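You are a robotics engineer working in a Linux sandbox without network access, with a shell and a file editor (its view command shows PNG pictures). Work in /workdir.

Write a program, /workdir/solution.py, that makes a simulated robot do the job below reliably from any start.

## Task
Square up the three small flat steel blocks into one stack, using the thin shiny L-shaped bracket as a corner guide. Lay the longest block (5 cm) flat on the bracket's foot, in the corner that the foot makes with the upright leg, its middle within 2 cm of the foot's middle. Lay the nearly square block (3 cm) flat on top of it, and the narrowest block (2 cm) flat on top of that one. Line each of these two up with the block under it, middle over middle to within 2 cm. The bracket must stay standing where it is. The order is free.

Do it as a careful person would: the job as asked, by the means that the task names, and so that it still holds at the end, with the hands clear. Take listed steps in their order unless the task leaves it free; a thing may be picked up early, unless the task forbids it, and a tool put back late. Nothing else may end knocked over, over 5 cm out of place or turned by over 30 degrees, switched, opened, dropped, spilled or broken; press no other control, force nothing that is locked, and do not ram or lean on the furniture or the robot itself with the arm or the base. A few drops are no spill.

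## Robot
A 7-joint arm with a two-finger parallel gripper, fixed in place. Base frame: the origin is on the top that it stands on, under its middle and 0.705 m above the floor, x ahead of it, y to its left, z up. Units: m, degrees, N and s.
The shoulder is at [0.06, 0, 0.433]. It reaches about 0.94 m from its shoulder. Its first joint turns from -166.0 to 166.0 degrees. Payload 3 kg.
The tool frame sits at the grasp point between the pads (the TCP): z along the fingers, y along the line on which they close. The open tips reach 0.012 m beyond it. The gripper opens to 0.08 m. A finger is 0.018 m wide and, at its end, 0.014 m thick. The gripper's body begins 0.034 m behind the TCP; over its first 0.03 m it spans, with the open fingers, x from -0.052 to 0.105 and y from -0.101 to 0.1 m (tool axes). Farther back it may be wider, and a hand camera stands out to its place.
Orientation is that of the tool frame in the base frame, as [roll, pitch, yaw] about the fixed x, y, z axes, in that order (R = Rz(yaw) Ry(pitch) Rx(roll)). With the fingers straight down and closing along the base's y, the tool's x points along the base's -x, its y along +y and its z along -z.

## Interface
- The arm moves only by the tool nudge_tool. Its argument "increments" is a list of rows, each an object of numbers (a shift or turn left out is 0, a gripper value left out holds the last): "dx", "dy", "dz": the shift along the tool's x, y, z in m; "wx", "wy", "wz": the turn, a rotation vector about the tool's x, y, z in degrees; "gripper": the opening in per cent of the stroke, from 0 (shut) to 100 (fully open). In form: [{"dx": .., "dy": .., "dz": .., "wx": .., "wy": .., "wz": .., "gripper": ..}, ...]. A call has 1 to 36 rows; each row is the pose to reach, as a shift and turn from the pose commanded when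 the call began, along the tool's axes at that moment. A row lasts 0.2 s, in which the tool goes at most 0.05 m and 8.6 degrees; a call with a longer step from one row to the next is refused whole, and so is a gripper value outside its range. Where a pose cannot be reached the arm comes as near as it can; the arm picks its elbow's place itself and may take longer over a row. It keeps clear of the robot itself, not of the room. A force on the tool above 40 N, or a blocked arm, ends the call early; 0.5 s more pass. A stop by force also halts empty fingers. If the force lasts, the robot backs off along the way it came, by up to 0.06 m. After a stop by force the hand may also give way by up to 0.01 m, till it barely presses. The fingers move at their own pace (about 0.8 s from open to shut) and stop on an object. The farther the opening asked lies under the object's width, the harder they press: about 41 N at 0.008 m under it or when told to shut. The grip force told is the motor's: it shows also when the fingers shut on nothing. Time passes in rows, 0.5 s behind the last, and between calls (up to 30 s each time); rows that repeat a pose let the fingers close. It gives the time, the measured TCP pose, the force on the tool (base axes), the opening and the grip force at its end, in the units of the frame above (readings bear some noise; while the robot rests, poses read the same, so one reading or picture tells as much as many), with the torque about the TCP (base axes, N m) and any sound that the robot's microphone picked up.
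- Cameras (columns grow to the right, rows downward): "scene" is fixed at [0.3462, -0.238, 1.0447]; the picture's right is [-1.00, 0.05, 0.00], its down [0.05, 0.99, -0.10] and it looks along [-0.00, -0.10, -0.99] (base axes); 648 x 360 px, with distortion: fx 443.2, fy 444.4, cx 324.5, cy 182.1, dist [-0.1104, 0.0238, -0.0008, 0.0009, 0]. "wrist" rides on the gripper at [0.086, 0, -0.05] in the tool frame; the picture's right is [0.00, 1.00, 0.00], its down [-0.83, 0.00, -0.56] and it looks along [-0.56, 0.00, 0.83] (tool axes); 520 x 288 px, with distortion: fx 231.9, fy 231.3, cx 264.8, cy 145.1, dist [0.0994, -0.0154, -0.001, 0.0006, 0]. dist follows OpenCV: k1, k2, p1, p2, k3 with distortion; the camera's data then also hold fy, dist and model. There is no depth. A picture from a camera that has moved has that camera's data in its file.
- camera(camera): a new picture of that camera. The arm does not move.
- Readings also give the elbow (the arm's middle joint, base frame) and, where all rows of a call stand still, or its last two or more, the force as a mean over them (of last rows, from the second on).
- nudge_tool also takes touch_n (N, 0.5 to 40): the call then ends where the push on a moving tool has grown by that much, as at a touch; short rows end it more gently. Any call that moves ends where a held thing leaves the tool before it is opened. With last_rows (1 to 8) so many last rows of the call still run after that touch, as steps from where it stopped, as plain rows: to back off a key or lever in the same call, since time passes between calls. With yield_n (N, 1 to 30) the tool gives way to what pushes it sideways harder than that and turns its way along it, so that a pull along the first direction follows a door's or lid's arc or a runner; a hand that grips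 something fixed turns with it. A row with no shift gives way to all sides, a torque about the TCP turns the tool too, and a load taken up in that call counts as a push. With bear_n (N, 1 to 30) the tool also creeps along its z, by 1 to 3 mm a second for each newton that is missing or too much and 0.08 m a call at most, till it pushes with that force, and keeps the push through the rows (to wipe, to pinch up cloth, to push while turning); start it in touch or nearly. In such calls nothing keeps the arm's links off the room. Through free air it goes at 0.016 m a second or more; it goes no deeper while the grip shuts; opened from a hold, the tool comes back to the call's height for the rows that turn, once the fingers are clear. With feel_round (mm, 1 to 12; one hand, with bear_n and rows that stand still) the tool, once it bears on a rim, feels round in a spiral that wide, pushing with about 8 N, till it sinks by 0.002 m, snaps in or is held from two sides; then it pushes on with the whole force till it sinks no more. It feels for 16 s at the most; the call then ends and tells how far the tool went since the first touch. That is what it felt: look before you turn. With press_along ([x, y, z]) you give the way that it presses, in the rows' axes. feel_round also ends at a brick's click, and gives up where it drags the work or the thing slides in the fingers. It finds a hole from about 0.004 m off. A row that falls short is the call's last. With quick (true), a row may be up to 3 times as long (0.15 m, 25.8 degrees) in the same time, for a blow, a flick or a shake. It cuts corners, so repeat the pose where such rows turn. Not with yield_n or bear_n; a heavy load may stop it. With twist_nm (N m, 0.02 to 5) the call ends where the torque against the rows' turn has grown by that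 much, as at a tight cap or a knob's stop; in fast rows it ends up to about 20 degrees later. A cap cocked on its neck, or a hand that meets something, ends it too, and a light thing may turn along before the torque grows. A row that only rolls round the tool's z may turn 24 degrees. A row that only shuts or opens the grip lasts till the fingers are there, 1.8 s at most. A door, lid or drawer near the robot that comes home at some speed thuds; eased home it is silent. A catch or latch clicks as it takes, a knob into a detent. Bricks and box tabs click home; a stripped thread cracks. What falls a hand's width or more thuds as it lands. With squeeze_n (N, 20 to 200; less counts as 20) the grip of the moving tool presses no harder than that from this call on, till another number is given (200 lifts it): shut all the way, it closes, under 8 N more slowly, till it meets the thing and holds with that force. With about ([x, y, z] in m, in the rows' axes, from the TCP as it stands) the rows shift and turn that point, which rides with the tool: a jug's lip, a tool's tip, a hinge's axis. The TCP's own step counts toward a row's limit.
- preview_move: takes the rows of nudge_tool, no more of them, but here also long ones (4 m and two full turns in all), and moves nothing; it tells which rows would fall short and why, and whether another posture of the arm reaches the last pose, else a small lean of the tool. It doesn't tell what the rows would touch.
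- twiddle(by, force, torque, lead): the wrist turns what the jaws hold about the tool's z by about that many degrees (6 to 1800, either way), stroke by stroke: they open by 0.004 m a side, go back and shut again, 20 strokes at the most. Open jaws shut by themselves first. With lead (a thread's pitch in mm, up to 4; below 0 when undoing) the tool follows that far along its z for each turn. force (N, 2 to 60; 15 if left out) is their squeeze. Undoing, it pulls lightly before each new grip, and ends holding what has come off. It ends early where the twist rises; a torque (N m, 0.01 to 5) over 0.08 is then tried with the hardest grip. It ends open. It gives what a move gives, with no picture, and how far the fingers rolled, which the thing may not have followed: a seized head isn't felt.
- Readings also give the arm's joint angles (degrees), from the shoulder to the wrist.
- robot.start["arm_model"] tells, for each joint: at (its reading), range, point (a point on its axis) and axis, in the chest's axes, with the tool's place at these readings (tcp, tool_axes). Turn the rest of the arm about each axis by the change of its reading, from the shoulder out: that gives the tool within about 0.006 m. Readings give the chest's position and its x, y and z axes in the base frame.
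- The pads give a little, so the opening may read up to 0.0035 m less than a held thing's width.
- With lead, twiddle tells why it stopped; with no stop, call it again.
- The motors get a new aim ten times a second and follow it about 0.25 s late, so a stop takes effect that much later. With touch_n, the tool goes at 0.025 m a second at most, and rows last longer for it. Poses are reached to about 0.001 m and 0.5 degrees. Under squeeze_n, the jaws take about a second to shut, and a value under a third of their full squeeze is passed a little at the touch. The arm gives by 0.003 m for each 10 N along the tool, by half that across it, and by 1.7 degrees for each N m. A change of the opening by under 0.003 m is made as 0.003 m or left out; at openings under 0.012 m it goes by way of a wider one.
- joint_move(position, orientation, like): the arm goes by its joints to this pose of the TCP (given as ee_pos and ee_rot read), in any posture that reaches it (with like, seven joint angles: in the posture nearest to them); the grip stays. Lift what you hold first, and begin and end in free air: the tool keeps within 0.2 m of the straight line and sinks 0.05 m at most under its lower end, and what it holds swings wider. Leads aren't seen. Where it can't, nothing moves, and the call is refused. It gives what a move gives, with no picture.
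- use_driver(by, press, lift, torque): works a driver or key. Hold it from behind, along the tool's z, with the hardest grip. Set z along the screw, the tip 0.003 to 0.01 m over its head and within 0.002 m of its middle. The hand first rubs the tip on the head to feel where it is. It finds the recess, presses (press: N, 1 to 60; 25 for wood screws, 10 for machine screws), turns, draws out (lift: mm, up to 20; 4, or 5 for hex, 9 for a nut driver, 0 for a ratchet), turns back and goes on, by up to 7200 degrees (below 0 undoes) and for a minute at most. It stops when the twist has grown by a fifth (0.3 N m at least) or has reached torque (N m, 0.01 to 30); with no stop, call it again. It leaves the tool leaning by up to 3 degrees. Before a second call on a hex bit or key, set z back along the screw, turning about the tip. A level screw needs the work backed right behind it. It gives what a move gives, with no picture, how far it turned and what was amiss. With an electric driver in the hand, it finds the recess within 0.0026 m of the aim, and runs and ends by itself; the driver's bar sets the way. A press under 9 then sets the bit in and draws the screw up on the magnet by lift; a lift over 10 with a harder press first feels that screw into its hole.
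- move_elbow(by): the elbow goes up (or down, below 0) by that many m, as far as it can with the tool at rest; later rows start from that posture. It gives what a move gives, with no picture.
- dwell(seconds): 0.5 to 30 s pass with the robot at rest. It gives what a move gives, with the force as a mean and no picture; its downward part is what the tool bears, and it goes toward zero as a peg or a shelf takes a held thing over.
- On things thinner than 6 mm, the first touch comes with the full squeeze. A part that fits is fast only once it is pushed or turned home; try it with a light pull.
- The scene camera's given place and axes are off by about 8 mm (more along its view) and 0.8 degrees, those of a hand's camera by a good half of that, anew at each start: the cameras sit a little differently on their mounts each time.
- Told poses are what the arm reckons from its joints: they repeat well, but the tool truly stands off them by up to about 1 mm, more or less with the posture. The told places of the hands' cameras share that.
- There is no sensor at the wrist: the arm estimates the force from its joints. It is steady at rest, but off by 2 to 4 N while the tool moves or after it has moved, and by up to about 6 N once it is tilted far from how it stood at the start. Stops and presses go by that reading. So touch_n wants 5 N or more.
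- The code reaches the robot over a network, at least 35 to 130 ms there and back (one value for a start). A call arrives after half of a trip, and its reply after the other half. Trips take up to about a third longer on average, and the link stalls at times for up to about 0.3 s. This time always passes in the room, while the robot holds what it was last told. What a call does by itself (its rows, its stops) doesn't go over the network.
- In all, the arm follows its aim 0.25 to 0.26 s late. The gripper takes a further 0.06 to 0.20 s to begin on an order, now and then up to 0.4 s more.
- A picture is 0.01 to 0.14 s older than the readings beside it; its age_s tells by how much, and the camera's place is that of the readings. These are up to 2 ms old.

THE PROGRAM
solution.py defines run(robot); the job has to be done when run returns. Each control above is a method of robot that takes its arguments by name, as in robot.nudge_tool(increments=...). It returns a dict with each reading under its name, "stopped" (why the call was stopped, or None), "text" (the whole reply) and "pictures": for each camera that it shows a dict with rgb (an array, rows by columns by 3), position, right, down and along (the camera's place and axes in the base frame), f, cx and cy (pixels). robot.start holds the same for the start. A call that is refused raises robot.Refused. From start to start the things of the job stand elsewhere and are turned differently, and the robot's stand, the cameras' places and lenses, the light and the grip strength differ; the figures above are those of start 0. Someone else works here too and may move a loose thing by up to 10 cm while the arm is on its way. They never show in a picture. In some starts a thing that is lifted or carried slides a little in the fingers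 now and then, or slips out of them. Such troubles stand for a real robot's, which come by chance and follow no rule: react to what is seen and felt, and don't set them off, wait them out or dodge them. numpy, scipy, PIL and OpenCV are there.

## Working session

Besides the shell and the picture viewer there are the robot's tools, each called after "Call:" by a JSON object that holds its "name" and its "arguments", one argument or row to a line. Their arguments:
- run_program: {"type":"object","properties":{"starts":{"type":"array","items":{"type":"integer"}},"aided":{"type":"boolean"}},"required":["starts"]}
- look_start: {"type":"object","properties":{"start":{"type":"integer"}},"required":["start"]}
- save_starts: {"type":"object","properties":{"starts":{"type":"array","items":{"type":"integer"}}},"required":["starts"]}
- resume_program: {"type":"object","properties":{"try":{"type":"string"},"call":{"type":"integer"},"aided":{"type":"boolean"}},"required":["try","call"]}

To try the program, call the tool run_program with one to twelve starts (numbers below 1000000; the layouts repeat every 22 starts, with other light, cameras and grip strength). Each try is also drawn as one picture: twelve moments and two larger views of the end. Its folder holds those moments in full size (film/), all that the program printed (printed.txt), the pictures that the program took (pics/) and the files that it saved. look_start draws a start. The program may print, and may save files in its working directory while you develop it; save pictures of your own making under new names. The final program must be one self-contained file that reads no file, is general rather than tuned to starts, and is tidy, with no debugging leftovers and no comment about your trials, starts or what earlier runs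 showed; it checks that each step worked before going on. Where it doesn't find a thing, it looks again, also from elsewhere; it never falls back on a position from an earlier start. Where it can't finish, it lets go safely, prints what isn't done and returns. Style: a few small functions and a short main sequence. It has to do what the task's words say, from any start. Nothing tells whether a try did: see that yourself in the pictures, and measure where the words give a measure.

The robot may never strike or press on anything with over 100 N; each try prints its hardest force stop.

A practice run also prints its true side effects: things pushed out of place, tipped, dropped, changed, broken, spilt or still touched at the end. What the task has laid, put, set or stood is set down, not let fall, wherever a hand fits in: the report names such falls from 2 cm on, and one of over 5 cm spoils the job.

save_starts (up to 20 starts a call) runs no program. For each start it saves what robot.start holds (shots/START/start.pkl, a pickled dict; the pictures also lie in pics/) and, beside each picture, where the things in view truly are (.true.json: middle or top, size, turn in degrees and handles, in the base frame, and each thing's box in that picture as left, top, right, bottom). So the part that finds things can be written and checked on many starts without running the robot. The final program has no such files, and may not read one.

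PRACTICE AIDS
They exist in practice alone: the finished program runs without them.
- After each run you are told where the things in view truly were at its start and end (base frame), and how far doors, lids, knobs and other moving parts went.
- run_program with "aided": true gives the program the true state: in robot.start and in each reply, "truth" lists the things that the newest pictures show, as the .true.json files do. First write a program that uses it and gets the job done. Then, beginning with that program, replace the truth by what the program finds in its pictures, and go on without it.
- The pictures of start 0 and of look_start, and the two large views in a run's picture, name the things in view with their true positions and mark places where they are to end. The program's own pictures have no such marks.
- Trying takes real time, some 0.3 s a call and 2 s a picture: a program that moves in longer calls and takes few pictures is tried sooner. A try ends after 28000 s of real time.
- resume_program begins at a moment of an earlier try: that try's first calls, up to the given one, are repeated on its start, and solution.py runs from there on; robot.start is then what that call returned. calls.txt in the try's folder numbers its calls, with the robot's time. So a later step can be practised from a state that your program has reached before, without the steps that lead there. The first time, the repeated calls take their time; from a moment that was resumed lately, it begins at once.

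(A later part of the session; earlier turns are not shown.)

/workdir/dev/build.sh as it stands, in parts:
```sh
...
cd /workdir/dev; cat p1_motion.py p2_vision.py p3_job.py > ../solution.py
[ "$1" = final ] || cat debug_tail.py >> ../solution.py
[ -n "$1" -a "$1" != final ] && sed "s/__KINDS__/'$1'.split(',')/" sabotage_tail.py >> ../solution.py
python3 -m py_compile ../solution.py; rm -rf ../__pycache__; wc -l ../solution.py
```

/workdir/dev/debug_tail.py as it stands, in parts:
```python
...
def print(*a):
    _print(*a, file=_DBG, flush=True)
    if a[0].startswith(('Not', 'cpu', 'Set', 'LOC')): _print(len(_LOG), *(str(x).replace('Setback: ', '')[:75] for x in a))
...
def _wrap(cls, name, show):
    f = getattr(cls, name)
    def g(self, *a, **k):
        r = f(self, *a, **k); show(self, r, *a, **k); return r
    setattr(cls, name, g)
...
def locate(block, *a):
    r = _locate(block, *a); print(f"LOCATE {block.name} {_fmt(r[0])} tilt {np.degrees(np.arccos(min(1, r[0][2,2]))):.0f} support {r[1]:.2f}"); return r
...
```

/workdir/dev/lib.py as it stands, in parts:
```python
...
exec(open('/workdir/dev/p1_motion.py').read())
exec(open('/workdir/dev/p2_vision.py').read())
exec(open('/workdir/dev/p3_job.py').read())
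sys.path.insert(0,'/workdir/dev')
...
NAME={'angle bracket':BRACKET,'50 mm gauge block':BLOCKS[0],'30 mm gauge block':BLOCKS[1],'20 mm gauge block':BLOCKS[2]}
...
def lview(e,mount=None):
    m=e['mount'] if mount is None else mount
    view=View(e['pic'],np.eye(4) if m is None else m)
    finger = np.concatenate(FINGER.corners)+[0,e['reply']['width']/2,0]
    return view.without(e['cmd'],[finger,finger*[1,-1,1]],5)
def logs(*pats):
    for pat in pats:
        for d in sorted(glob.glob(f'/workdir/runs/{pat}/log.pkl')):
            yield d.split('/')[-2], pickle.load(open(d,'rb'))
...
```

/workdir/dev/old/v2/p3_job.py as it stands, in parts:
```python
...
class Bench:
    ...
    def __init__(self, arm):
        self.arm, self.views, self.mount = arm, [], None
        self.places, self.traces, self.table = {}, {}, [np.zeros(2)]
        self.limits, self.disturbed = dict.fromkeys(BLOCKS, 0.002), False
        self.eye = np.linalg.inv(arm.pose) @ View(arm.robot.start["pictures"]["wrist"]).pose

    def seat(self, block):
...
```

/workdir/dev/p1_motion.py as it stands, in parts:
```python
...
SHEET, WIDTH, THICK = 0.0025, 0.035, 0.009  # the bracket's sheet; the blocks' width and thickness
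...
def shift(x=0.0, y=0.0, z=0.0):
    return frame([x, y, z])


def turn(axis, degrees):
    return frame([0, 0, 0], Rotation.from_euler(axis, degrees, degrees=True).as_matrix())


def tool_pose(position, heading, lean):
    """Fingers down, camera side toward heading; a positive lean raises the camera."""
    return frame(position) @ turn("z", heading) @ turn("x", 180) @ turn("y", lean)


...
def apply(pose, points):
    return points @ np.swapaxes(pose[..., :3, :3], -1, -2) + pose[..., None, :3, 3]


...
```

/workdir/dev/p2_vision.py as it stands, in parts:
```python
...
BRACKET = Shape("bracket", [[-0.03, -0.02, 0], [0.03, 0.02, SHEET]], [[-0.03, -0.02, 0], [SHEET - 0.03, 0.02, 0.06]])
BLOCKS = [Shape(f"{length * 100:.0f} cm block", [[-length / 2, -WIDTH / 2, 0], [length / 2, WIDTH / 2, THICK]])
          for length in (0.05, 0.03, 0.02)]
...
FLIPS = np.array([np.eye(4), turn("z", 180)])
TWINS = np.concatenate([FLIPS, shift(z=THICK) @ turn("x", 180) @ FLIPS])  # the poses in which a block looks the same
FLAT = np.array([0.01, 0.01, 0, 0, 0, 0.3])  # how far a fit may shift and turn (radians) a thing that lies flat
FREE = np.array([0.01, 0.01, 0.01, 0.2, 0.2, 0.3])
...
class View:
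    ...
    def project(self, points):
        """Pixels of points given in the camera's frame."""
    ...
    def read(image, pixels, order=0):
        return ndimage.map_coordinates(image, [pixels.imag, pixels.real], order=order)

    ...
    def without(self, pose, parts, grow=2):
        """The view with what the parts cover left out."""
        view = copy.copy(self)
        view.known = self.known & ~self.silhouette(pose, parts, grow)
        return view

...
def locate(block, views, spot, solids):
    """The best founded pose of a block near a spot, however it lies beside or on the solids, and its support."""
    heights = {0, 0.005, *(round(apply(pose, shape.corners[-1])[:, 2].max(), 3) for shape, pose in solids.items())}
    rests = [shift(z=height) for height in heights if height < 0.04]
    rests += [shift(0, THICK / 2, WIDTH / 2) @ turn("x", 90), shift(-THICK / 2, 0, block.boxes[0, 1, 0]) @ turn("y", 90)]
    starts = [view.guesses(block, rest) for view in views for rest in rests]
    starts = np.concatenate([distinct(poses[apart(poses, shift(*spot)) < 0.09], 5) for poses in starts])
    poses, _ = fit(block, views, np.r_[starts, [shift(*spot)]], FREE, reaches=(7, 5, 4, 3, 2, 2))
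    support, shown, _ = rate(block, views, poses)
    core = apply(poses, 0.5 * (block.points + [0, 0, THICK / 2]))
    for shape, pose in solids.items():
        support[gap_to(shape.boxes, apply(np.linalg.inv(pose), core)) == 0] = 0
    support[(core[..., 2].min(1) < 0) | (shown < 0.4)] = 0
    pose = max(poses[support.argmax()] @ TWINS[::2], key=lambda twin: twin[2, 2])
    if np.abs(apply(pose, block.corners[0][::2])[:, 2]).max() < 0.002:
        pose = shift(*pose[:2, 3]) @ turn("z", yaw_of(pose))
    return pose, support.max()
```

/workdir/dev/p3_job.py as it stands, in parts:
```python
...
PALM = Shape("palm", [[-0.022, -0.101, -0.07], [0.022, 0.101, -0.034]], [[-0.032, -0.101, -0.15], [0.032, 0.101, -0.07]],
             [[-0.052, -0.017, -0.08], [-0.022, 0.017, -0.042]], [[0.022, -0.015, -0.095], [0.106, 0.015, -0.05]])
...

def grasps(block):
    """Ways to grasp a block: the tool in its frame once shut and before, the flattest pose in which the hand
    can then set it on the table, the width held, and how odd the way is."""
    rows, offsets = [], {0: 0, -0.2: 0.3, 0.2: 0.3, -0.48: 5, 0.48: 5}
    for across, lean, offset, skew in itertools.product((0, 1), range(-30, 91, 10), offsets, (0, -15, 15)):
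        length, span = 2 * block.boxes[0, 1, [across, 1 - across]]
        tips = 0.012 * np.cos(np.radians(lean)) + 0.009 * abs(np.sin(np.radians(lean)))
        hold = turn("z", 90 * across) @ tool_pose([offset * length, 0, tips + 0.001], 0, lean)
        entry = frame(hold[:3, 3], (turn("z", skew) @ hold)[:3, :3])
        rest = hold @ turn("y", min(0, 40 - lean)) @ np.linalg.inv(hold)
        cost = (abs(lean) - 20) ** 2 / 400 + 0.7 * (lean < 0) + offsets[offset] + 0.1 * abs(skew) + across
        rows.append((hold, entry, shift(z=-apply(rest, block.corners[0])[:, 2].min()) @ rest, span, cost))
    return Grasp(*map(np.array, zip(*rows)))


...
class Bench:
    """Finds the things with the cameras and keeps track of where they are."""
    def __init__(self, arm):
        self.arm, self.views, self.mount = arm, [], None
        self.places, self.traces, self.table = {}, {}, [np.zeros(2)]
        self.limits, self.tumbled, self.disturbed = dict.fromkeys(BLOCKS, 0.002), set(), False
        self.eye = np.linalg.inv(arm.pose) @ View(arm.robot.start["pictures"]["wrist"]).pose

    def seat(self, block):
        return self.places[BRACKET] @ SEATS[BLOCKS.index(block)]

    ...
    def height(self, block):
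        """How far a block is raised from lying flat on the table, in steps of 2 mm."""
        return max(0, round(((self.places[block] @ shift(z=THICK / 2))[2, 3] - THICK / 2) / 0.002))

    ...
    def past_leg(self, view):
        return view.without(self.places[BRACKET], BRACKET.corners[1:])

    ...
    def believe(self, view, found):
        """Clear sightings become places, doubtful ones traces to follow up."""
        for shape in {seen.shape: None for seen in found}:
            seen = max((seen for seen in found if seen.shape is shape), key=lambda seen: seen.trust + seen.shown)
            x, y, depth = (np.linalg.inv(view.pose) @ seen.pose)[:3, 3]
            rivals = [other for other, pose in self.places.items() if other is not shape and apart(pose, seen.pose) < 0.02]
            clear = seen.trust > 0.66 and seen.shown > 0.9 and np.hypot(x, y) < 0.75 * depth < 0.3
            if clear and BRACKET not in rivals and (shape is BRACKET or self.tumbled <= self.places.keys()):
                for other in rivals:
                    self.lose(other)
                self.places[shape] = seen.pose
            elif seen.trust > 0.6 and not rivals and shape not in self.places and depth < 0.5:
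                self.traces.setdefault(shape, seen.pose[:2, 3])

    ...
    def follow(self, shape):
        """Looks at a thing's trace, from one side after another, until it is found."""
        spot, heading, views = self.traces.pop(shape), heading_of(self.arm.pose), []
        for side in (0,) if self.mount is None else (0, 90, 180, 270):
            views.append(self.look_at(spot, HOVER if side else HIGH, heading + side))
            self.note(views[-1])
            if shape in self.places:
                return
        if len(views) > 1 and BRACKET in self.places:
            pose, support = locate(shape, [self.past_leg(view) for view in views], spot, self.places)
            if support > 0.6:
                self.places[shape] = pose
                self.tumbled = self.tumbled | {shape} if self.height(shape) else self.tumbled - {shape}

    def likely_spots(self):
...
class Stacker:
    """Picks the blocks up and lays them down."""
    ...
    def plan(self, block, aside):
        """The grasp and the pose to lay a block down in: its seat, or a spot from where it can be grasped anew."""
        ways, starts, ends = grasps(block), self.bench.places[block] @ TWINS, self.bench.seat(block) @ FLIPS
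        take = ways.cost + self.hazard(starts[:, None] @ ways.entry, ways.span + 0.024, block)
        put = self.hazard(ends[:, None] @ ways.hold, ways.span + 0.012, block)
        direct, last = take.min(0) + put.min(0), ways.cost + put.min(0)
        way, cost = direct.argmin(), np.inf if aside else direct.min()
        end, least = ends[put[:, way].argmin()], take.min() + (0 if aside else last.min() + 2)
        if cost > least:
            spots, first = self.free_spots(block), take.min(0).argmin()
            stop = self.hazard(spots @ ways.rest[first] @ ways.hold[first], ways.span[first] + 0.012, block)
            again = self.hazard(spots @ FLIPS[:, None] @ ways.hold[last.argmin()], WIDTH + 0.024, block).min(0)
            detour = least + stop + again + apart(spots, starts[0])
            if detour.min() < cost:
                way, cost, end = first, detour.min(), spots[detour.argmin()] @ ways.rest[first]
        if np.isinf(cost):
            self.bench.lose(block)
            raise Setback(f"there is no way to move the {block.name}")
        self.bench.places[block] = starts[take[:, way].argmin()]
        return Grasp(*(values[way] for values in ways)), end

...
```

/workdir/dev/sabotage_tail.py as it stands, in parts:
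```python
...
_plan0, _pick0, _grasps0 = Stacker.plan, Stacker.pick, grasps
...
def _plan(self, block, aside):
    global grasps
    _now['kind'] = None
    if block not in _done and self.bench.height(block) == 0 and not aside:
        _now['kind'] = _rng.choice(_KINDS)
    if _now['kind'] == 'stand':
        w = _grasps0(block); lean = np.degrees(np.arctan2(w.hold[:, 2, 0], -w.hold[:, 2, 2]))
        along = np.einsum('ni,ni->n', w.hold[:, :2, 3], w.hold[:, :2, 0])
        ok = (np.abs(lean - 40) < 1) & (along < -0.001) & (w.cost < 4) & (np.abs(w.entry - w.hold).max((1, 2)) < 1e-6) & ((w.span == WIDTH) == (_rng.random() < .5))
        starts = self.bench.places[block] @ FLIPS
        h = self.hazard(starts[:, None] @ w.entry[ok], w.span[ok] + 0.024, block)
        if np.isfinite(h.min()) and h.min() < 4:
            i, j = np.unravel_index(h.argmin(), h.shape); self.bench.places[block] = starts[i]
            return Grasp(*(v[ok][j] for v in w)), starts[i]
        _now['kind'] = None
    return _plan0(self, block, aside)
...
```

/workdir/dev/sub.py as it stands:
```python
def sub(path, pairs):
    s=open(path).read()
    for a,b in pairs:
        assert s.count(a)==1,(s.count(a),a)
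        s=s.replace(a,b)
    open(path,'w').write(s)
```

```bash
cd /workdir/dev; cat > t28.py <<'E'
import pickle,numpy as np,cv2
np.set_printoptions(precision=2,suppress=True,linewidth=200)
rows=pickle.load(open('marks.pkl','rb'))
X,Y=np.mgrid[-15:15.1:.5,-15:15.1:.5]
C=(abs(X)<=4)&(abs(Y)<=5); S=(abs(X)<=4)&(abs(Y)>=8.5)&(abs(Y)<=12)
rows=[r for r in rows if r['known'][C|S].all()]
for f in (0,1):
  for pw in (1,2):
    sc=np.array([np.log(np.mean(np.abs(r['F'][f][C])**pw)/np.mean(np.abs(r['F'][f][S])**pw))/pw for r in rows])
    up=np.array([r['up'] for r in rows]); z=np.array([r['z'] for r in rows])
    for lo,hi in ((0,.08),(.08,.15),(.15,.3)):
        m=up&(z>lo)&(z<hi); print(f,pw,lo,m.sum(),np.percentile(sc[m],[0,1,5,10,25,50,90]))
    print('  down',sc[~up])
sc=np.array([np.log(np.mean(np.abs(r['F'][0][C]))/np.mean(np.abs(r['F'][0][S]))) for r in rows])
o=[i for i in np.argsort(sc) if rows[i]['z']<.15][:60]
ims=[]
for i in o:
    im=cv2.resize(rows[i]['patch'],None,fx=1.5,fy=1.5); cv2.putText(im,f"{sc[i]:.2f} {rows[i]['name'][-2:]}/{rows[i]['i']}",(0,12),0,.4,(255,255,0)); ims.append(im)
cv2.imwrite('/tmp/m.png',np.vstack([np.hstack(ims[i:i+10]) for i in range(0,60,10)])[...,::-1])
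E
python3 t28.py
```

```text
0 1 0 92 [-1.91 -0.1   0.7   0.79  1.07  1.47  2.71]
0 1 0.08 442 [-0.34  0.03  0.71  0.96  1.26  1.73  2.54]
0 1 0.15 123 [0.02 0.27 0.73 1.01 1.44 1.81 2.47]
  down [-0.15  0.2 ]
0 2 0 92 [-1.87 -0.13  0.69  0.78  1.08  1.49  2.61]
0 2 0.08 442 [-0.48 -0.16  0.69  0.93  1.25  1.7   2.53]
0 2 0.15 123 [-0.18  0.37  0.72  0.9   1.34  1.77  2.42]
  down [-0.12  0.28]
1 1 0 92 [-2.11 -0.11  0.75  0.88  1.08  1.59  2.77]
1 1 0.08 442 [-0.11  0.26  0.85  1.03  1.38  1.82  2.65]
1 1 0.15 123 [0.26 0.62 0.92 1.2  1.58 2.   2.68]
  down [-0.14  0.17]
1 2 0 92 [-2.22 -0.14  0.75  0.88  1.13  1.6   2.73]
1 2 0.08 442 [-0.27  0.06  0.88  1.03  1.39  1.81  2.63]
1 2 0.15 123 [0.02 0.72 0.92 1.19 1.52 1.93 2.58]
  down [-0.13  0.25]
```

View /tmp/m.png

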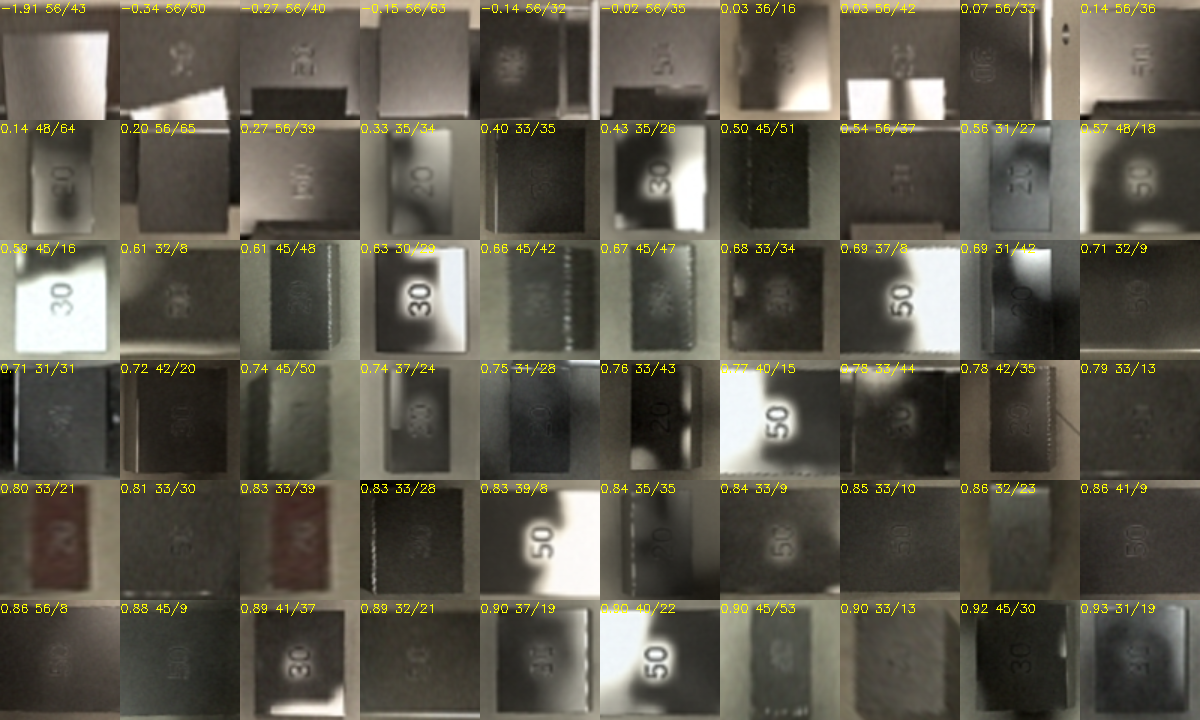

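```bash
cd /workdir/dev; python3 - <<'E'
from sub import sub
sub('p2_vision.py',[
('''TWINS = np.concatenate([FLIPS, shift(z=THICK) @ turn("x", 180) @ FLIPS])  # the poses in which a block looks the same
''','''SIDES = np.array([np.eye(4), shift(z=THICK) @ turn("x", 180)])  # a block as it is, and turned over
'''),
('''    pose = max(poses[support.argmax()] @ TWINS[::2], key=lambda twin: twin[2, 2])
''','''    pose = max(poses[support.argmax()] @ SIDES, key=lambda side: side[2, 2])
'''),
('''    return pose, support.max()''','''    return pose, support.max()


def number_shown(views, pose):
    """Above 0 where a block's top face shows its engraved number, below 0 where it shows none."""
    x, y = np.mgrid[-0.004:0.004:17j, -0.012:0.012:49j].reshape(2, -1)
    evidence = 0
    for view in views:
        seen = np.linalg.inv(view.pose) @ pose
        pixels = view.project(apply(seen, np.c_[x, y, np.full(len(x), THICK)]))
        facing = -seen[:3, 2] @ seen[:3, 3] / np.linalg.norm(seen[:3, 3])
        if facing > 0.25 and view.read(view.known, pixels).all():
            detail = np.abs(view.read(cv2.Laplacian(view.tone.mean(2), -1), pixels, 1)) + 1e-4
            contrast = np.log(detail[np.abs(y) < 0.005].mean() / detail[np.abs(y) > 0.008].mean())
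            evidence += facing * np.clip(contrast - facing * 0.7, -0.5, 0.5)
    return evidence'''),
])
sub('p3_job.py',[
('def grasps(block):','def grasps(block, upturned):'),
('''    """Ways to grasp a block: the tool in its frame once shut and before, the flattest pose in which the hand
    can then set it on the table, the width held, and how odd the way is."""
    rows, offsets = [], {0: 0, -0.2: 0.3, 0.2: 0.3, -0.48: 5, 0.48: 5}
    for across, lean, offset, skew in itertools.product((0, 1), range(-30, 91, 10), offsets, (0, -15, 15)):
''','''    """Ways to grasp a block: the tool in its frame once shut and before, the pose to set it on the table in (as
    flat as the hand can lean, or on edge as a step to turn it over), the width held, and how odd the way is."""
    rows, offsets = [], {0: 0, -0.2: 0.3, 0.2: 0.3, -0.48: 5, 0.48: 5}
    kinds = [(SIDES[0], 0, 0)] + upturned * [(SIDES[1], 85, 0), (SIDES[1], 0, 12)]
    for (side, swing, extra), across, lean, offset, skew in itertools.product(
            kinds, (0, 1), range(-80, 81, 10), offsets, (0, -15, 15)):
'''),
('''        hold = turn("z", 90 * across) @''','''        hold = side @ turn("z", 90 * across) @'''),
('''        rest = hold @ turn("y", min(0, 40 - lean)) @ np.linalg.inv(hold)
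        cost = (abs(lean) - 20) ** 2 / 400 + 0.7 * (lean < 0) + offsets[offset] + 0.1 * abs(skew) + across
        rows.append((hold, entry, shift(z=-apply(rest, block.corners[0])[:, 2].min()) @ rest, span, cost))
''','''        rest = hold @ turn("y", np.copysign(swing, -lean) or np.clip(lean, -30, 40) - lean) @ np.linalg.inv(hold)
        corners = apply(side @ rest, block.corners[0])
        rest = shift(*-corners.mean(0)[:2], -corners[:, 2].min()) @ side @ rest
        cost = (abs(lean) - 20) ** 2 / 400 + 0.7 * (lean < 0) + offsets[offset] + 0.1 * abs(skew) + across + extra
        if apply(rest @ hold, np.concatenate(PALM.corners))[:, 2].min() > 0.003:
            rows.append((hold, entry, rest, span, cost))
'''),
('''        self.limits, self.tumbled, self.disturbed = dict.fromkeys(BLOCKS, 0.002), set(), False
''','''        self.limits, self.disturbed = dict.fromkeys(BLOCKS, 0.002), False
        self.tumbled, self.inspections = set(), Counter()
'''),
('(shape is BRACKET or self.tumbled <= self.places.keys())','(shape is BRACKET or not self.tumbled)'),
('''            pose, support = locate(shape, [self.past_leg(view) for view in views], spot, self.places)
            if support > 0.6:
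                self.places[shape] = pose
                self.tumbled = self.tumbled | {shape} if self.height(shape) else self.tumbled - {shape}
''','''            self.inspect(shape, [self.past_leg(view) for view in views], spot)

    def inspect(self, block, views, spot):
        """Finds how a block has come to lie, and on which side its number is."""
        pose, support = locate(block, views, spot, self.places)
        if support > 0.6:
            self.inspections[block] += 1
            if self.inspections[block] < 8:
                pose = max(pose @ SIDES, key=lambda side: number_shown(views, side) + 0.1 * side[2, 2])
            self.places[block] = pose
            self.tumbled = self.tumbled - {block} if pose[2, 2] > 0.999 else self.tumbled | {block}
'''),
('''        ways, starts, ends = grasps(block), self.bench.places[block] @ TWINS, self.bench.seat(block) @ FLIPS
''','''        starts, ends = self.bench.places[block] @ FLIPS, self.bench.seat(block) @ FLIPS
        ways = grasps(block, bool(starts[0, 2, 2] < -0.7))
'''),
])
sub('sabotage_tail.py',[("_grasps0(block)","_grasps0(block, False)")])
open('debug_tail.py','a').write('''_wrap(Bench, 'inspect', lambda self, r, block, views, spot: print('LOCATED up %.2f' % self.places[block][2, 2], [round(float(number_shown(views, s)), 2) for s in self.places[block] @ SIDES]) if block in self.places else None)
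''')
E
cat > t29.py <<'E'
exec(open('/workdir/dev/lib.py').read())
for name,L in logs(*sys.argv[1:]):
    i=0
    while i+3<len(L):
        if all(L[j]['who'][1]=='follow' for j in range(i,i+4)) and L[i]['cmd'][2,3]>.15 and all(L[j]['cmd'][2,3]<.15 for j in range(i+1,i+4)):
            places={next(x for x in [BRACKET,*BLOCKS] if x.name==k):p for k,p in L[i+3]['places'].items()}
            blk=BLOCKS[L[i]['stacked']]; t=[t for e in L[i:i+4] for t in e['truth'] if NAME.get(t['name']) is blk]
            if t:
                views=[lview(e).without(places[BRACKET],BRACKET.corners[1:]) for e in L[i:i+4]]
                pose,sup=locate(blk,views,np.array(t[0]['centre'][:2]),places)
                print(name,i,blk.name,'true tilt',t[0]['tilt'],'up %.2f sup %.2f'%(pose[2,2],sup),'normal',pose[:3,2],[round(float(number_shown(views,s)),2) for s in pose@SIDES])
            i+=4
        else: i+=1
E
python3 t29.py 014_start41 '015*' '016*'
python3 - <<'E'
exec(open('/workdir/dev/lib.py').read())
for b in BLOCKS:
    t0=time.process_time(); w=grasps(b,True); print(b.name,len(w.cost),len(grasps(b,False).cost),time.process_time()-t0)
    for h,e,r,s,c in zip(*w):
        if h[2,3]<0 and abs(r[2,2])<0.2 and np.allclose(h,e):
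            print('  pick lean',np.degrees(np.arcsin((SIDES[1]@h)[2,0])).round(),'put',np.degrees(np.arcsin((r@h)[2,0])).round(),'z',(r@h)[2,3].round(3),'up',r[2,2].round(2),'span',s,'cost',round(c,1))
E
```

```text
014_start41 44 2 cm block true tilt 90 up 1.00 sup 0.00 normal [0. 0. 1.] [0.0, 0.0]
014_start41 61 2 cm block true tilt 90 up 0.00 sup 0.81 normal [0.59 0.81 0.  ] [-0.32, 0.4]
014_start41 65 2 cm block true tilt 90 up 0.00 sup 0.80 normal [-0.59 -0.81  0.  ] [0.46, -0.41]
014_start41 69 2 cm block true tilt 90 up 0.00 sup 0.87 normal [0.6 0.8 0. ] [-0.24, 0.41]
014_start41 73 2 cm block true tilt 90 up 0.00 sup 0.82 normal [0.6 0.8 0. ] [-0.27, 0.44]
014_start41 77 2 cm block true tilt 90 up 0.00 sup 0.81 normal [0.6 0.8 0. ] [-0.42, 0.37]
014_start41 81 2 cm block true tilt 90 up 0.00 sup 0.82 normal [0.56 0.83 0.  ] [-0.32, 0.4]
014_start41 85 2 cm block true tilt 90 up 0.00 sup 0.84 normal [0.6 0.8 0. ] [-0.21, 0.34]
014_start41 89 2 cm block true tilt 90 up 0.00 sup 0.82 normal [0.59 0.8  0.  ] [-0.24, 0.38]
014_start41 93 2 cm block true tilt 90 up 0.00 sup 0.80 normal [0.6 0.8 0. ] [-0.25, 0.45]
014_start41 97 2 cm block true tilt 90 up 0.00 sup 0.82 normal [-0.56 -0.83  0.  ] [0.46, -0.42]
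014_start41 101 2 cm block true tilt 90 up 0.00 sup 0.87 normal [0.57 0.82 0.  ] [-0.44, 0.33]
014_start41 105 2 cm block true tilt 90 up 0.00 sup 0.81 normal [0.57 0.82 0.  ] [-0.25, 0.44]
014_start41 109 2 cm block true tilt 90 up 0.00 sup 0.83 normal [0.56 0.83 0.  ] [-0.33, 0.34]
014_start41 113 2 cm block true tilt 90 up 0.00 sup 0.81 normal [-0.61 -0.79  0.  ] [0.46, -0.26]
014_start41 117 2 cm block true tilt 90 up 0.00 sup 0.84 normal [0.61 0.8  0.  ] [-0.46, 0.41]
014_start41 121 2 cm block true tilt 90 up 0.00 sup 0.84 normal [-0.58 -0.81  0.  ] [0.44, -0.14]
015_start41 17 5 cm block true tilt 0 up 1.00 sup 0.88 normal [0. 0. 1.] [1.65, 0.0]
015_start41 36 3 cm block true tilt 0 up 1.00 sup 0.91 normal [0. 0. 1.] [1.81, 0.0]
015_start41 54 2 cm block true tilt 0 up 1.00 sup 0.93 normal [0. 0. 1.] [1.65, 0.0]
016_start45 22 3 cm block true tilt 0 up 1.00 sup 0.87 normal [0. 0. 1.] [1.67, 0.0]
016_start45 43 2 cm block true tilt 0 up 1.00 sup 0.88 normal [0. 0. 1.] [1.66, 0.0]
016_start48 14 5 cm block true tilt 0 up 1.00 sup 0.87 normal [0. 0. 1.] [1.65, 0.0]
016_start48 32 3 cm block true tilt 90 up 0.00 sup 0.87 normal [0. 1. 0.] [0.45, -0.29]
016_start48 50 2 cm block true tilt 90 up 0.01 sup 0.83 normal [-0.86  0.51  0.01] [-0.3, 0.31]
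016_start48 60 2 cm block true tilt 0 up 1.00 sup 0.88 normal [0. 0. 1.] [1.65, 0.0]
016_start56 21 3 cm block true tilt 90 up 0.00 sup 0.86 normal [-0.87  0.49  0.  ] [0.06, 0.45]
016_start56 38 3 cm block true tilt 157 up 0.92 sup 0.85 normal [-0.39 -0.04  0.92] [-1.06, 0.0]
016_start56 48 3 cm block true tilt 161 up 0.96 sup 0.77 normal [-0.26 -0.03  0.96] [-0.88, 0.0]
016_start56 73 2 cm block true tilt 0 up 1.00 sup 0.87 normal [0. 0. 1.] [1.51, 0.0]
5 cm block 1269 498 0.22882587199999993
  pick lean -80.0 put 5.0 z 0.026 up -0.09 span 0.035 cost 9.7
  pick lean -80.0 put 5.0 z 0.016 up -0.09 span 0.035 cost 10.0
  pick lean -80.0 put 5.0 z 0.036 up -0.09 span 0.035 cost 10.0
  pick lean -80.0 put 5.0 z 0.002 up -0.09 span 0.035 cost 14.7
  pick lean -80.0 put 5.0 z 0.05 up -0.09 span 0.035 cost 14.7
  pick lean -70.0 put 15.0 z 0.026 up -0.09 span 0.035 cost 7.0
  pick lean -70.0 put 15.0 z 0.016 up -0.09 span 0.035 cost 7.2
  pick lean -70.0 put 15.0 z 0.036 up -0.09 span 0.035 cost 7.2
  pick lean -70.0 put 15.0 z 0.002 up -0.09 span 0.035 cost 12.0
  pick lean -70.0 put 15.0 z 0.05 up -0.09 span 0.035 cost 12.0
  pick lean -60.0 put 25.0 z 0.026 up -0.09 span 0.035 cost 4.7
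  pick lean -60.0 put 25.0 z 0.016 up -0.09 span 0.035 cost 5.0
  pick lean -60.0 put 25.0 z 0.036 up -0.09 span 0.035 cost 5.0
  pick lean -60.0 put 25.0 z 0.002 up -0.09 span 0.035 cost 9.7
  pick lean -60.0 put 25.0 z 0.05 up -0.09 span 0.035 cost 9.7
  pick lean -50.0 put 35.0 z 0.026 up -0.09 span 0.035 cost 3.0
  pick lean -50.0 put 35.0 z 0.016 up -0.09 span 0.035 cost 3.2
  pick lean -50.0 put 35.0 z 0.036 up -0.09 span 0.035 cost 3.2
  pick lean -50.0 put 35.0 z 0.002 up -0.09 span 0.035 cost 8.0
  pick lean -50.0 put 35.0 z 0.05 up -0.09 span 0.035 cost 8.0
  pick lean -40.0 put 45.0 z 0.026 up -0.09 span 0.035 cost 1.7
  pick lean -40.0 put 45.0 z 0.016 up -0.09 span 0.035 cost 2.0
  pick lean -40.0 put 45.0 z 0.036 up -0.09 span 0.035 cost 2.0
  pick lean -40.0 put 45.0 z 0.05 up -0.09 span 0.035 cost 6.7
  pick lean -30.0 put 55.0 z 0.026 up -0.09 span 0.035 cost 1.0
  pick lean -30.0 put 55.0 z 0.036 up -0.09 span 0.035 cost 1.2
  pick lean -30.0 put 55.0 z 0.05 up -0.09 span 0.035 cost 6.0
  pick lean -20.0 put 65.0 z 0.036 up -0.09 span 0.035 cost 1.0
  pick lean -20.0 put 65.0 z 0.05 up -0.09 span 0.035 cost 5.7
  pick lean -10.0 put 75.0 z 0.05 up -0.09 span 0.035 cost 6.0
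  pick lean 40.0 put -45.0 z 0.05 up -0.09 span 0.035 cost 6.0
  pick lean 50.0 put -35.0 z 0.026 up -0.09 span 0.035 cost 2.2
  pick lean 50.0 put -35.0 z 0.036 up -0.09 span 0.035 cost 2.6
  pick lean 50.0 put -35.0 z 0.05 up -0.09 span 0.035 cost 7.2
  pick lean 60.0 put -25.0 z 0.026 up -0.09 span 0.035 cost 4.0
  pick lean 60.0 put -25.0 z 0.036 up -0.09 span 0.035 cost 4.3
  pick lean 60.0 put -25.0 z 0.016 up -0.09 span 0.035 cost 4.3
  pick lean 60.0 put -25.0 z 0.05 up -0.09 span 0.035 cost 9.0
  pick lean 70.0 put -15.0 z 0.026 up -0.09 span 0.035 cost 6.2
  pick lean 70.0 put -15.0 z 0.036 up -0.09 span 0.035 cost 6.6
  pick lean 70.0 put -15.0 z 0.016 up -0.09 span 0.035 cost 6.6
  pick lean 70.0 put -15.0 z 0.05 up -0.09 span 0.035 cost 11.2
  pick lean 70.0 put -15.0 z 0.002 up -0.09 span 0.035 cost 11.2
  pick lean 80.0 put -5.0 z 0.026 up -0.09 span 0.035 cost 9.0
  pick lean 80.0 put -5.0 z 0.036 up -0.09 span 0.035 cost 9.3
  pick lean 80.0 put -5.0 z 0.016 up -0.09 span 0.035 cost 9.3
  pick lean 80.0 put -5.0 z 0.05 up -0.09 span 0.035 cost 14.0
  pick lean 80.0 put -5.0 z 0.002 up -0.09 span 0.035 cost 14.0
  pick lean -80.0 put 5.0 z 0.018 up -0.09 span 0.05 cost 10.7
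  pick lean -80.0 put 5.0 z 0.012 up -0.09 span 0.05 cost 11.0
  pick lean -80.0 put 5.0 z 0.025 up -0.09 span 0.05 cost 11.0
  pick lean -80.0 put 5.0 z 0.002 up -0.09 span 0.05 cost 15.7
  pick lean -80.0 put 5.0 z 0.035 up -0.09 span 0.05 cost 15.7
  pick lean -70.0 put 15.0 z 0.019 up -0.09 span 0.05 cost 8.0
  pick lean -70.0 put 15.0 z 0.012 up -0.09 span 0.05 cost 8.2
  pick lean -70.0 put 15.0 z 0.026 up -0.09 span 0.05 cost 8.2
  pick lean -70.0 put 15.0 z 0.002 up -0.09 span 0.05 cost 13.0
  pick lean -70.0 put 15.0 z 0.035 up -0.09 span 0.05 cost 13.0
  pick lean -60.0 put 25.0 z 0.019 up -0.09 span 0.05 cost 5.7
  pick lean -60.0 put 25.0 z 0.012 up -0.09 span 0.05 cost 6.0
  pick lean -60.0 put 25.0 z 0.026 up -0.09 span 0.05 cost 6.0
  pick lean -60.0 put 25.0 z 0.002 up -0.09 span 0.05 cost 10.7
  pick lean -60.0 put 25.0 z 0.035 up -0.09 span 0.05 cost 10.7
  pick lean -50.0 put 35.0 z 0.019 up -0.09 span 0.05 cost 4.0
  pick lean -50.0 put 35.0 z 0.012 up -0.09 span 0.05 cost 4.2
  pick lean -50.0 put 35.0 z 0.026 up -0.09 span 0.05 cost 4.2
  pick lean -50.0 put 35.0 z 0.002 up -0.09 span 0.05 cost 9.0
  pick lean -50.0 put 35.0 z 0.036 up -0.09 span 0.05 cost 9.0
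  pick lean -40.0 put 45.0 z 0.019 up -0.09 span 0.05 cost 2.7
  pick lean -40.0 put 45.0 z 0.012 up -0.09 span 0.05 cost 3.0
  pick lean -40.0 put 45.0 z 0.026 up -0.09 span 0.05 cost 3.0
  pick lean -40.0 put 45.0 z 0.036 up -0.09 span 0.05 cost 7.7
  pick lean -30.0 put 55.0 z 0.026 up -0.09 span 0.05 cost 2.2
  pick lean -30.0 put 55.0 z 0.036 up -0.09 span 0.05 cost 7.0
  pick lean -20.0 put 65.0 z 0.036 up -0.09 span 0.05 cost 6.7
  pick lean 50.0 put -35.0 z 0.026 up -0.09 span 0.05 cost 3.6
  pick lean 50.0 put -35.0 z 0.036 up -0.09 span 0.05 cost 8.2
  pick lean 60.0 put -25.0 z 0.019 up -0.09 span 0.05 cost 5.0
  pick lean 60.0 put -25.0 z 0.026 up -0.09 span 0.05 cost 5.3
  pick lean 60.0 put -25.0 z 0.012 up -0.09 span 0.05 cost 5.3
  pick lean 60.0 put -25.0 z 0.035 up -0.09 span 0.05 cost 10.0
  pick lean 70.0 put -15.0 z 0.019 up -0.09 span 0.05 cost 7.2
  pick lean 70.0 put -15.0 z 0.026 up -0.09 span 0.05 cost 7.6
  pick lean 70.0 put -15.0 z 0.012 up -0.09 span 0.05 cost 7.6
  pick lean 70.0 put -15.0 z 0.035 up -0.09 span 0.05 cost 12.2
  pick lean 70.0 put -15.0 z 0.002 up -0.09 span 0.05 cost 12.2
  pick lean 80.0 put -5.0 z 0.018 up -0.09 span 0.05 cost 10.0
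  pick lean 80.0 put -5.0 z 0.025 up -0.09 span 0.05 cost 10.3
  pick lean 80.0 put -5.0 z 0.012 up -0.09 span 0.05 cost 10.3
  pick lean 80.0 put -5.0 z 0.035 up -0.09 span 0.05 cost 15.0
  pick lean 80.0 put -5.0 z 0.002 up -0.09 span 0.05 cost 15.0
3 cm block 1248 498 0.22857609200000006
  pick lean -80.0 put 5.0 z 0.016 up -0.09 span 0.035 cost 9.7
  pick lean -80.0 put 5.0 z 0.01 up -0.09 span 0.035 cost 10.0
  pick lean -80.0 put 5.0 z 0.022 up -0.09 span 0.035 cost 10.0
  pick lean -80.0 put 5.0 z 0.002 up -0.09 span 0.035 cost 14.7
  pick lean -80.0 put 5.0 z 0.03 up -0.09 span 0.035 cost 14.7
  pick lean -70.0 put 15.0 z 0.016 up -0.09 span 0.035 cost 7.0
  pick lean -70.0 put 15.0 z 0.01 up -0.09 span 0.035 cost 7.2
  pick lean -70.0 put 15.0 z 0.022 up -0.09 span 0.035 cost 7.2
  pick lean -70.0 put 15.0 z 0.002 up -0.09 span 0.035 cost 12.0
  pick lean -70.0 put 15.0 z 0.03 up -0.09 span 0.035 cost 12.0
  pick lean -60.0 put 25.0 z 0.016 up -0.09 span 0.035 cost 4.7
  pick lean -60.0 put 25.0 z 0.01 up -0.09 span 0.035 cost 5.0
  pick lean -60.0 put 25.0 z 0.022 up -0.09 span 0.035 cost 5.0
  pick lean -60.0 put 25.0 z 0.002 up -0.09 span 0.035 cost 9.7
  pick lean -60.0 put 25.0 z 0.031 up -0.09 span 0.035 cost 9.7
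  pick lean -50.0 put 35.0 z 0.016 up -0.09 span 0.035 cost 3.0
  pick lean -50.0 put 35.0 z 0.01 up -0.09 span 0.035 cost 3.2
  pick lean -50.0 put 35.0 z 0.022 up -0.09 span 0.035 cost 3.2
  pick lean -50.0 put 35.0 z 0.002 up -0.09 span 0.035 cost 8.0
  pick lean -50.0 put 35.0 z 0.031 up -0.09 span 0.035 cost 8.0
  pick lean -40.0 put 45.0 z 0.016 up -0.09 span 0.035 cost 1.7
  pick lean -40.0 put 45.0 z 0.01 up -0.09 span 0.035 cost 2.0
  pick lean -40.0 put 45.0 z 0.022 up -0.09 span 0.035 cost 2.0
  pick lean -40.0 put 45.0 z 0.031 up -0.09 span 0.035 cost 6.7
  pick lean -30.0 put 55.0 z 0.022 up -0.09 span 0.035 cost 1.2
  pick lean -30.0 put 55.0 z 0.031 up -0.09 span 0.035 cost 6.0
  pick lean 50.0 put -35.0 z 0.031 up -0.09 span 0.035 cost 7.2
  pick lean 60.0 put -25.0 z 0.016 up -0.09 span 0.035 cost 4.0
  pick lean 60.0 put -25.0 z 0.022 up -0.09 span 0.035 cost 4.3
  pick lean 60.0 put -25.0 z 0.01 up -0.09 span 0.035 cost 4.3
  pick lean 60.0 put -25.0 z 0.031 up -0.09 span 0.035 cost 9.0
  pick lean 70.0 put -15.0 z 0.016 up -0.09 span 0.035 cost 6.2
  pick lean 70.0 put -15.0 z 0.022 up -0.09 span 0.035 cost 6.6
  pick lean 70.0 put -15.0 z 0.01 up -0.09 span 0.035 cost 6.6
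  pick lean 70.0 put -15.0 z 0.03 up -0.09 span 0.035 cost 11.2
  pick lean 70.0 put -15.0 z 0.002 up -0.09 span 0.035 cost 11.2
  pick lean 80.0 put -5.0 z 0.016 up -0.09 span 0.035 cost 9.0
  pick lean 80.0 put -5.0 z 0.022 up -0.09 span 0.035 cost 9.3
  pick lean 80.0 put -5.0 z 0.01 up -0.09 span 0.035 cost 9.3
  pick lean 80.0 put -5.0 z 0.03 up -0.09 span 0.035 cost 14.0
  pick lean 80.0 put -5.0 z 0.002 up -0.09 span 0.035 cost 14.0
  pick lean -80.0 put 5.0 z 0.018 up -0.09 span 0.03 cost 10.7
  pick lean -80.0 put 5.0 z 0.012 up -0.09 span 0.03 cost 11.0
  pick lean -80.0 put 5.0 z 0.025 up -0.09 span 0.03 cost 11.0
  pick lean -80.0 put 5.0 z 0.002 up -0.09 span 0.03 cost 15.7
  pick lean -80.0 put 5.0 z 0.035 up -0.09 span 0.03 cost 15.7
  pick lean -70.0 put 15.0 z 0.019 up -0.09 span 0.03 cost 8.0
  pick lean -70.0 put 15.0 z 0.012 up -0.09 span 0.03 cost 8.2
  pick lean -70.0 put 15.0 z 0.026 up -0.09 span 0.03 cost 8.2
  pick lean -70.0 put 15.0 z 0.002 up -0.09 span 0.03 cost 13.0
  pick lean -70.0 put 15.0 z 0.035 up -0.09 span 0.03 cost 13.0
  pick lean -60.0 put 25.0 z 0.019 up -0.09 span 0.03 cost 5.7
  pick lean -60.0 put 25.0 z 0.012 up -0.09 span 0.03 cost 6.0
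  pick lean -60.0 put 25.0 z 0.026 up -0.09 span 0.03 cost 6.0
  pick lean -60.0 put 25.0 z 0.002 up -0.09 span 0.03 cost 10.7
  pick lean -60.0 put 25.0 z 0.035 up -0.09 span 0.03 cost 10.7
  pick lean -50.0 put 35.0 z 0.019 up -0.09 span 0.03 cost 4.0
  pick lean -50.0 put 35.0 z 0.012 up -0.09 span 0.03 cost 4.2
  pick lean -50.0 put 35.0 z 0.026 up -0.09 span 0.03 cost 4.2
  pick lean -50.0 put 35.0 z 0.002 up -0.09 span 0.03 cost 9.0
  pick lean -50.0 put 35.0 z 0.036 up -0.09 span 0.03 cost 9.0
  pick lean -40.0 put 45.0 z 0.019 up -0.09 span 0.03 cost 2.7
  pick lean -40.0 put 45.0 z 0.012 up -0.09 span 0.03 cost 3.0
  pick lean -40.0 put 45.0 z 0.026 up -0.09 span 0.03 cost 3.0
  pick lean -40.0 put 45.0 z 0.036 up -0.09 span 0.03 cost 7.7
  pick lean -30.0 put 55.0 z 0.026 up -0.09 span 0.03 cost 2.2
  pick lean -30.0 put 55.0 z 0.036 up -0.09 span 0.03 cost 7.0
  pick lean -20.0 put 65.0 z 0.036 up -0.09 span 0.03 cost 6.7
  pick lean 50.0 put -35.0 z 0.026 up -0.09 span 0.03 cost 3.6
  pick lean 50.0 put -35.0 z 0.036 up -0.09 span 0.03 cost 8.2
  pick lean 60.0 put -25.0 z 0.019 up -0.09 span 0.03 cost 5.0
  pick lean 60.0 put -25.0 z 0.026 up -0.09 span 0.03 cost 5.3
  pick lean 60.0 put -25.0 z 0.012 up -0.09 span 0.03 cost 5.3
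  pick lean 60.0 put -25.0 z 0.035 up -0.09 span 0.03 cost 10.0
  pick lean 70.0 put -15.0 z 0.019 up -0.09 span 0.03 cost 7.2
  pick lean 70.0 put -15.0 z 0.026 up -0.09 span 0.03 cost 7.6
  pick lean 70.0 put -15.0 z 0.012 up -0.09 span 0.03 cost 7.6
  pick lean 70.0 put -15.0 z 0.035 up -0.09 span 0.03 cost 12.2
  pick lean 70.0 put -15.0 z 0.002 up -0.09 span 0.03 cost 12.2
  pick lean 80.0 put -5.0 z 0.018 up -0.09 span 0.03 cost 10.0
  pick lean 80.0 put -5.0 z 0.025 up -0.09 span 0.03 cost 10.3
  pick lean 80.0 put -5.0 z 0.012 up -0.09 span 0.03 cost 10.3
  pick lean 80.0 put -5.0 z 0.035 up -0.09 span 0.03 cost 15.0
  pick lean 80.0 put -5.0 z 0.002 up -0.09 span 0.03 cost 15.0
2 cm block 1230 495 0.23136253900000003
  pick lean -80.0 put 5.0 z 0.011 up -0.09 span 0.035 cost 9.7
  pick lean -80.0 put 5.0 z 0.007 up -0.09 span 0.035 cost 10.0
  pick lean -80.0 put 5.0 z 0.015 up -0.09 span 0.035 cost 10.0
  pick lean -80.0 put 5.0 z 0.001 up -0.09 span 0.035 cost 14.7
  pick lean -80.0 put 5.0 z 0.021 up -0.09 span 0.035 cost 14.7
  pick lean -70.0 put 15.0 z 0.011 up -0.09 span 0.035 cost 7.0
  pick lean -70.0 put 15.0 z 0.007 up -0.09 span 0.035 cost 7.2
  pick lean -70.0 put 15.0 z 0.015 up -0.09 span 0.035 cost 7.2
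  pick lean -70.0 put 15.0 z 0.002 up -0.09 span 0.035 cost 12.0
  pick lean -70.0 put 15.0 z 0.021 up -0.09 span 0.035 cost 12.0
  pick lean -60.0 put 25.0 z 0.011 up -0.09 span 0.035 cost 4.7
  pick lean -60.0 put 25.0 z 0.007 up -0.09 span 0.035 cost 5.0
  pick lean -60.0 put 25.0 z 0.015 up -0.09 span 0.035 cost 5.0
  pick lean -60.0 put 25.0 z 0.002 up -0.09 span 0.035 cost 9.7
  pick lean -60.0 put 25.0 z 0.021 up -0.09 span 0.035 cost 9.7
  pick lean -50.0 put 35.0 z 0.011 up -0.09 span 0.035 cost 3.0
  pick lean -50.0 put 35.0 z 0.007 up -0.09 span 0.035 cost 3.2
  pick lean -50.0 put 35.0 z 0.015 up -0.09 span 0.035 cost 3.2
  pick lean -50.0 put 35.0 z 0.002 up -0.09 span 0.035 cost 8.0
  pick lean -50.0 put 35.0 z 0.021 up -0.09 span 0.035 cost 8.0
  pick lean -40.0 put 45.0 z 0.011 up -0.09 span 0.035 cost 1.7
  pick lean -40.0 put 45.0 z 0.015 up -0.09 span 0.035 cost 2.0
  pick lean -40.0 put 45.0 z 0.021 up -0.09 span 0.035 cost 6.7
  pick lean 60.0 put -25.0 z 0.011 up -0.09 span 0.035 cost 4.0
  pick lean 60.0 put -25.0 z 0.015 up -0.09 span 0.035 cost 4.3
  pick lean 60.0 put -25.0 z 0.007 up -0.09 span 0.035 cost 4.3
  pick lean 60.0 put -25.0 z 0.021 up -0.09 span 0.035 cost 9.0
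  pick lean 70.0 put -15.0 z 0.011 up -0.09 span 0.035 cost 6.2
  pick lean 70.0 put -15.0 z 0.015 up -0.09 span 0.035 cost 6.6
  pick lean 70.0 put -15.0 z 0.007 up -0.09 span 0.035 cost 6.6
  pick lean 70.0 put -15.0 z 0.021 up -0.09 span 0.035 cost 11.2
  pick lean 70.0 put -15.0 z 0.002 up -0.09 span 0.035 cost 11.2
  pick lean 80.0 put -5.0 z 0.011 up -0.09 span 0.035 cost 9.0
  pick lean 80.0 put -5.0 z 0.015 up -0.09 span 0.035 cost 9.3
  pick lean 80.0 put -5.0 z 0.007 up -0.09 span 0.035 cost 9.3
  pick lean 80.0 put -5.0 z 0.021 up -0.09 span 0.035 cost 14.0
  pick lean 80.0 put -5.0 z 0.001 up -0.09 span 0.035 cost 14.0
  pick lean -80.0 put 5.0 z 0.018 up -0.09 span 0.02 cost 10.7
  pick lean -80.0 put 5.0 z 0.012 up -0.09 span 0.02 cost 11.0
  pick lean -80.0 put 5.0 z 0.025 up -0.09 span 0.02 cost 11.0
  pick lean -80.0 put 5.0 z 0.002 up -0.09 span 0.02 cost 15.7
  pick lean -80.0 put 5.0 z 0.035 up -0.09 span 0.02 cost 15.7
  pick lean -70.0 put 15.0 z 0.019 up -0.09 span 0.02 cost 8.0
  pick lean -70.0 put 15.0 z 0.012 up -0.09 span 0.02 cost 8.2
  pick lean -70.0 put 15.0 z 0.026 up -0.09 span 0.02 cost 8.2
  pick lean -70.0 put 15.0 z 0.002 up -0.09 span 0.02 cost 13.0
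  pick lean -70.0 put 15.0 z 0.035 up -0.09 span 0.02 cost 13.0
  pick lean -60.0 put 25.0 z 0.019 up -0.09 span 0.02 cost 5.7
  pick lean -60.0 put 25.0 z 0.012 up -0.09 span 0.02 cost 6.0
  pick lean -60.0 put 25.0 z 0.026 up -0.09 span 0.02 cost 6.0
  pick lean -60.0 put 25.0 z 0.002 up -0.09 span 0.02 cost 10.7
  pick lean -60.0 put 25.0 z 0.035 up -0.09 span 0.02 cost 10.7
  pick lean -50.0 put 35.0 z 0.019 up -0.09 span 0.02 cost 4.0
  pick lean -50.0 put 35.0 z 0.012 up -0.09 span 0.02 cost 4.2
  pick lean -50.0 put 35.0 z 0.026 up -0.09 span 0.02 cost 4.2
  pick lean -50.0 put 35.0 z 0.002 up -0.09 span 0.02 cost 9.0
  pick lean -50.0 put 35.0 z 0.036 up -0.09 span 0.02 cost 9.0
  pick lean -40.0 put 45.0 z 0.019 up -0.09 span 0.02 cost 2.7
  pick lean -40.0 put 45.0 z 0.012 up -0.09 span 0.02 cost 3.0
  pick lean -40.0 put 45.0 z 0.026 up -0.09 span 0.02 cost 3.0
  pick lean -40.0 put 45.0 z 0.036 up -0.09 span 0.02 cost 7.7
  pick lean -30.0 put 55.0 z 0.026 up -0.09 span 0.02 cost 2.2
  pick lean -30.0 put 55.0 z 0.036 up -0.09 span 0.02 cost 7.0
  pick lean -20.0 put 65.0 z 0.036 up -0.09 span 0.02 cost 6.7
  pick lean 50.0 put -35.0 z 0.026 up -0.09 span 0.02 cost 3.6
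  pick lean 50.0 put -35.0 z 0.036 up -0.09 span 0.02 cost 8.2
  pick lean 60.0 put -25.0 z 0.019 up -0.09 span 0.02 cost 5.0
  pick lean 60.0 put -25.0 z 0.026 up -0.09 span 0.02 cost 5.3
  pick lean 60.0 put -25.0 z 0.012 up -0.09 span 0.02 cost 5.3
  pick lean 60.0 put -25.0 z 0.035 up -0.09 span 0.02 cost 10.0
  pick lean 70.0 put -15.0 z 0.019 up -0.09 span 0.02 cost 7.2
  pick lean 70.0 put -15.0 z 0.026 up -0.09 span 0.02 cost 7.6
  pick lean 70.0 put -15.0 z 0.012 up -0.09 span 0.02 cost 7.6
  pick lean 70.0 put -15.0 z 0.035 up -0.09 span 0.02 cost 12.2
  pick lean 70.0 put -15.0 z 0.002 up -0.09 span 0.02 cost 12.2
  pick lean 80.0 put -5.0 z 0.018 up -0.09 span 0.02 cost 10.0
  pick lean 80.0 put -5.0 z 0.025 up -0.09 span 0.02 cost 10.3
  pick lean 80.0 put -5.0 z 0.012 up -0.09 span 0.02 cost 10.3
  pick lean 80.0 put -5.0 z 0.035 up -0.09 span 0.02 cost 15.0
  pick lean 80.0 put -5.0 z 0.002 up -0.09 span 0.02 cost 15.0
```

```bash
cd /workdir/dev; python3 - <<'E'
from sub import sub
sub('p3_job.py',[
('''        rest = hold @ turn("y", np.copysign(swing, -lean) or np.clip(lean, -30, 40) - lean) @ np.linalg.inv(hold)
        corners = apply(side @ rest, block.corners[0])
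        rest = shift(*-corners.mean(0)[:2], -corners[:, 2].min()) @ side @ rest
        cost = (abs(lean) - 20) ** 2 / 400 + 0.7 * (lean < 0) + offsets[offset] + 0.1 * abs(skew) + across + extra
        if apply(rest @ hold, np.concatenate(PALM.corners))[:, 2].min() > 0.003:
            rows.append((hold, entry, rest, span, cost))
''','''        final = lean - np.copysign(swing, lean) if swing else np.clip(lean, -30, 40)
        rest = tool_pose([0, 0, 0], 0, final) @ np.linalg.inv(hold)
        corners = apply(rest, block.corners[0])
        rest = shift(*-corners.mean(0)[:2], -corners[:, 2].min()) @ rest
        cost = (max(abs(lean), abs(final)) - 20) ** 2 / 400 + 0.7 * (lean < 0) + offsets[offset] + 0.1 * abs(skew)
        if apply(rest @ hold, np.concatenate(PALM.corners))[:, 2].min() > 0.003:
            rows.append((hold, entry, rest, span, cost + across + extra))
'''),
])
E
grep -n "again = " p3_job.py
cat >> sabotage_tail.py <<'E'
if 'flip' in _KINDS:
    _state = {}; _ns0 = number_shown; _rel0 = Bench.release
    def number_shown(views, pose): return _ns0(views, pose) * (-1 if 1 in _state.values() else 1)
    def _plan(self, block, aside):
        st = _state.get(block, 0)
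        if st == 0: self.bench.places[block] = self.bench.places[block] @ SIDES[1]; self.bench.tumbled.add(block); _state[block] = 1
        return _plan0(self, block, aside or _state[block] == 1)
    def _rel(self, block, pose, flat):
        if _state.get(block) == 1 and pose[2, 2] > 0.5 and self.arm.held: _state[block] = 2; flat = False; print('Set harness flipped', block.name)
        _rel0(self, block, pose, flat)
    Stacker.plan, Stacker.pick, Bench.release = _plan, _pick0, _rel
E
```

```text
321:            again = self.hazard(spots @ FLIPS[:, None] @ ways.hold[last.argmin()], WIDTH + 0.024, block).min(0)
```

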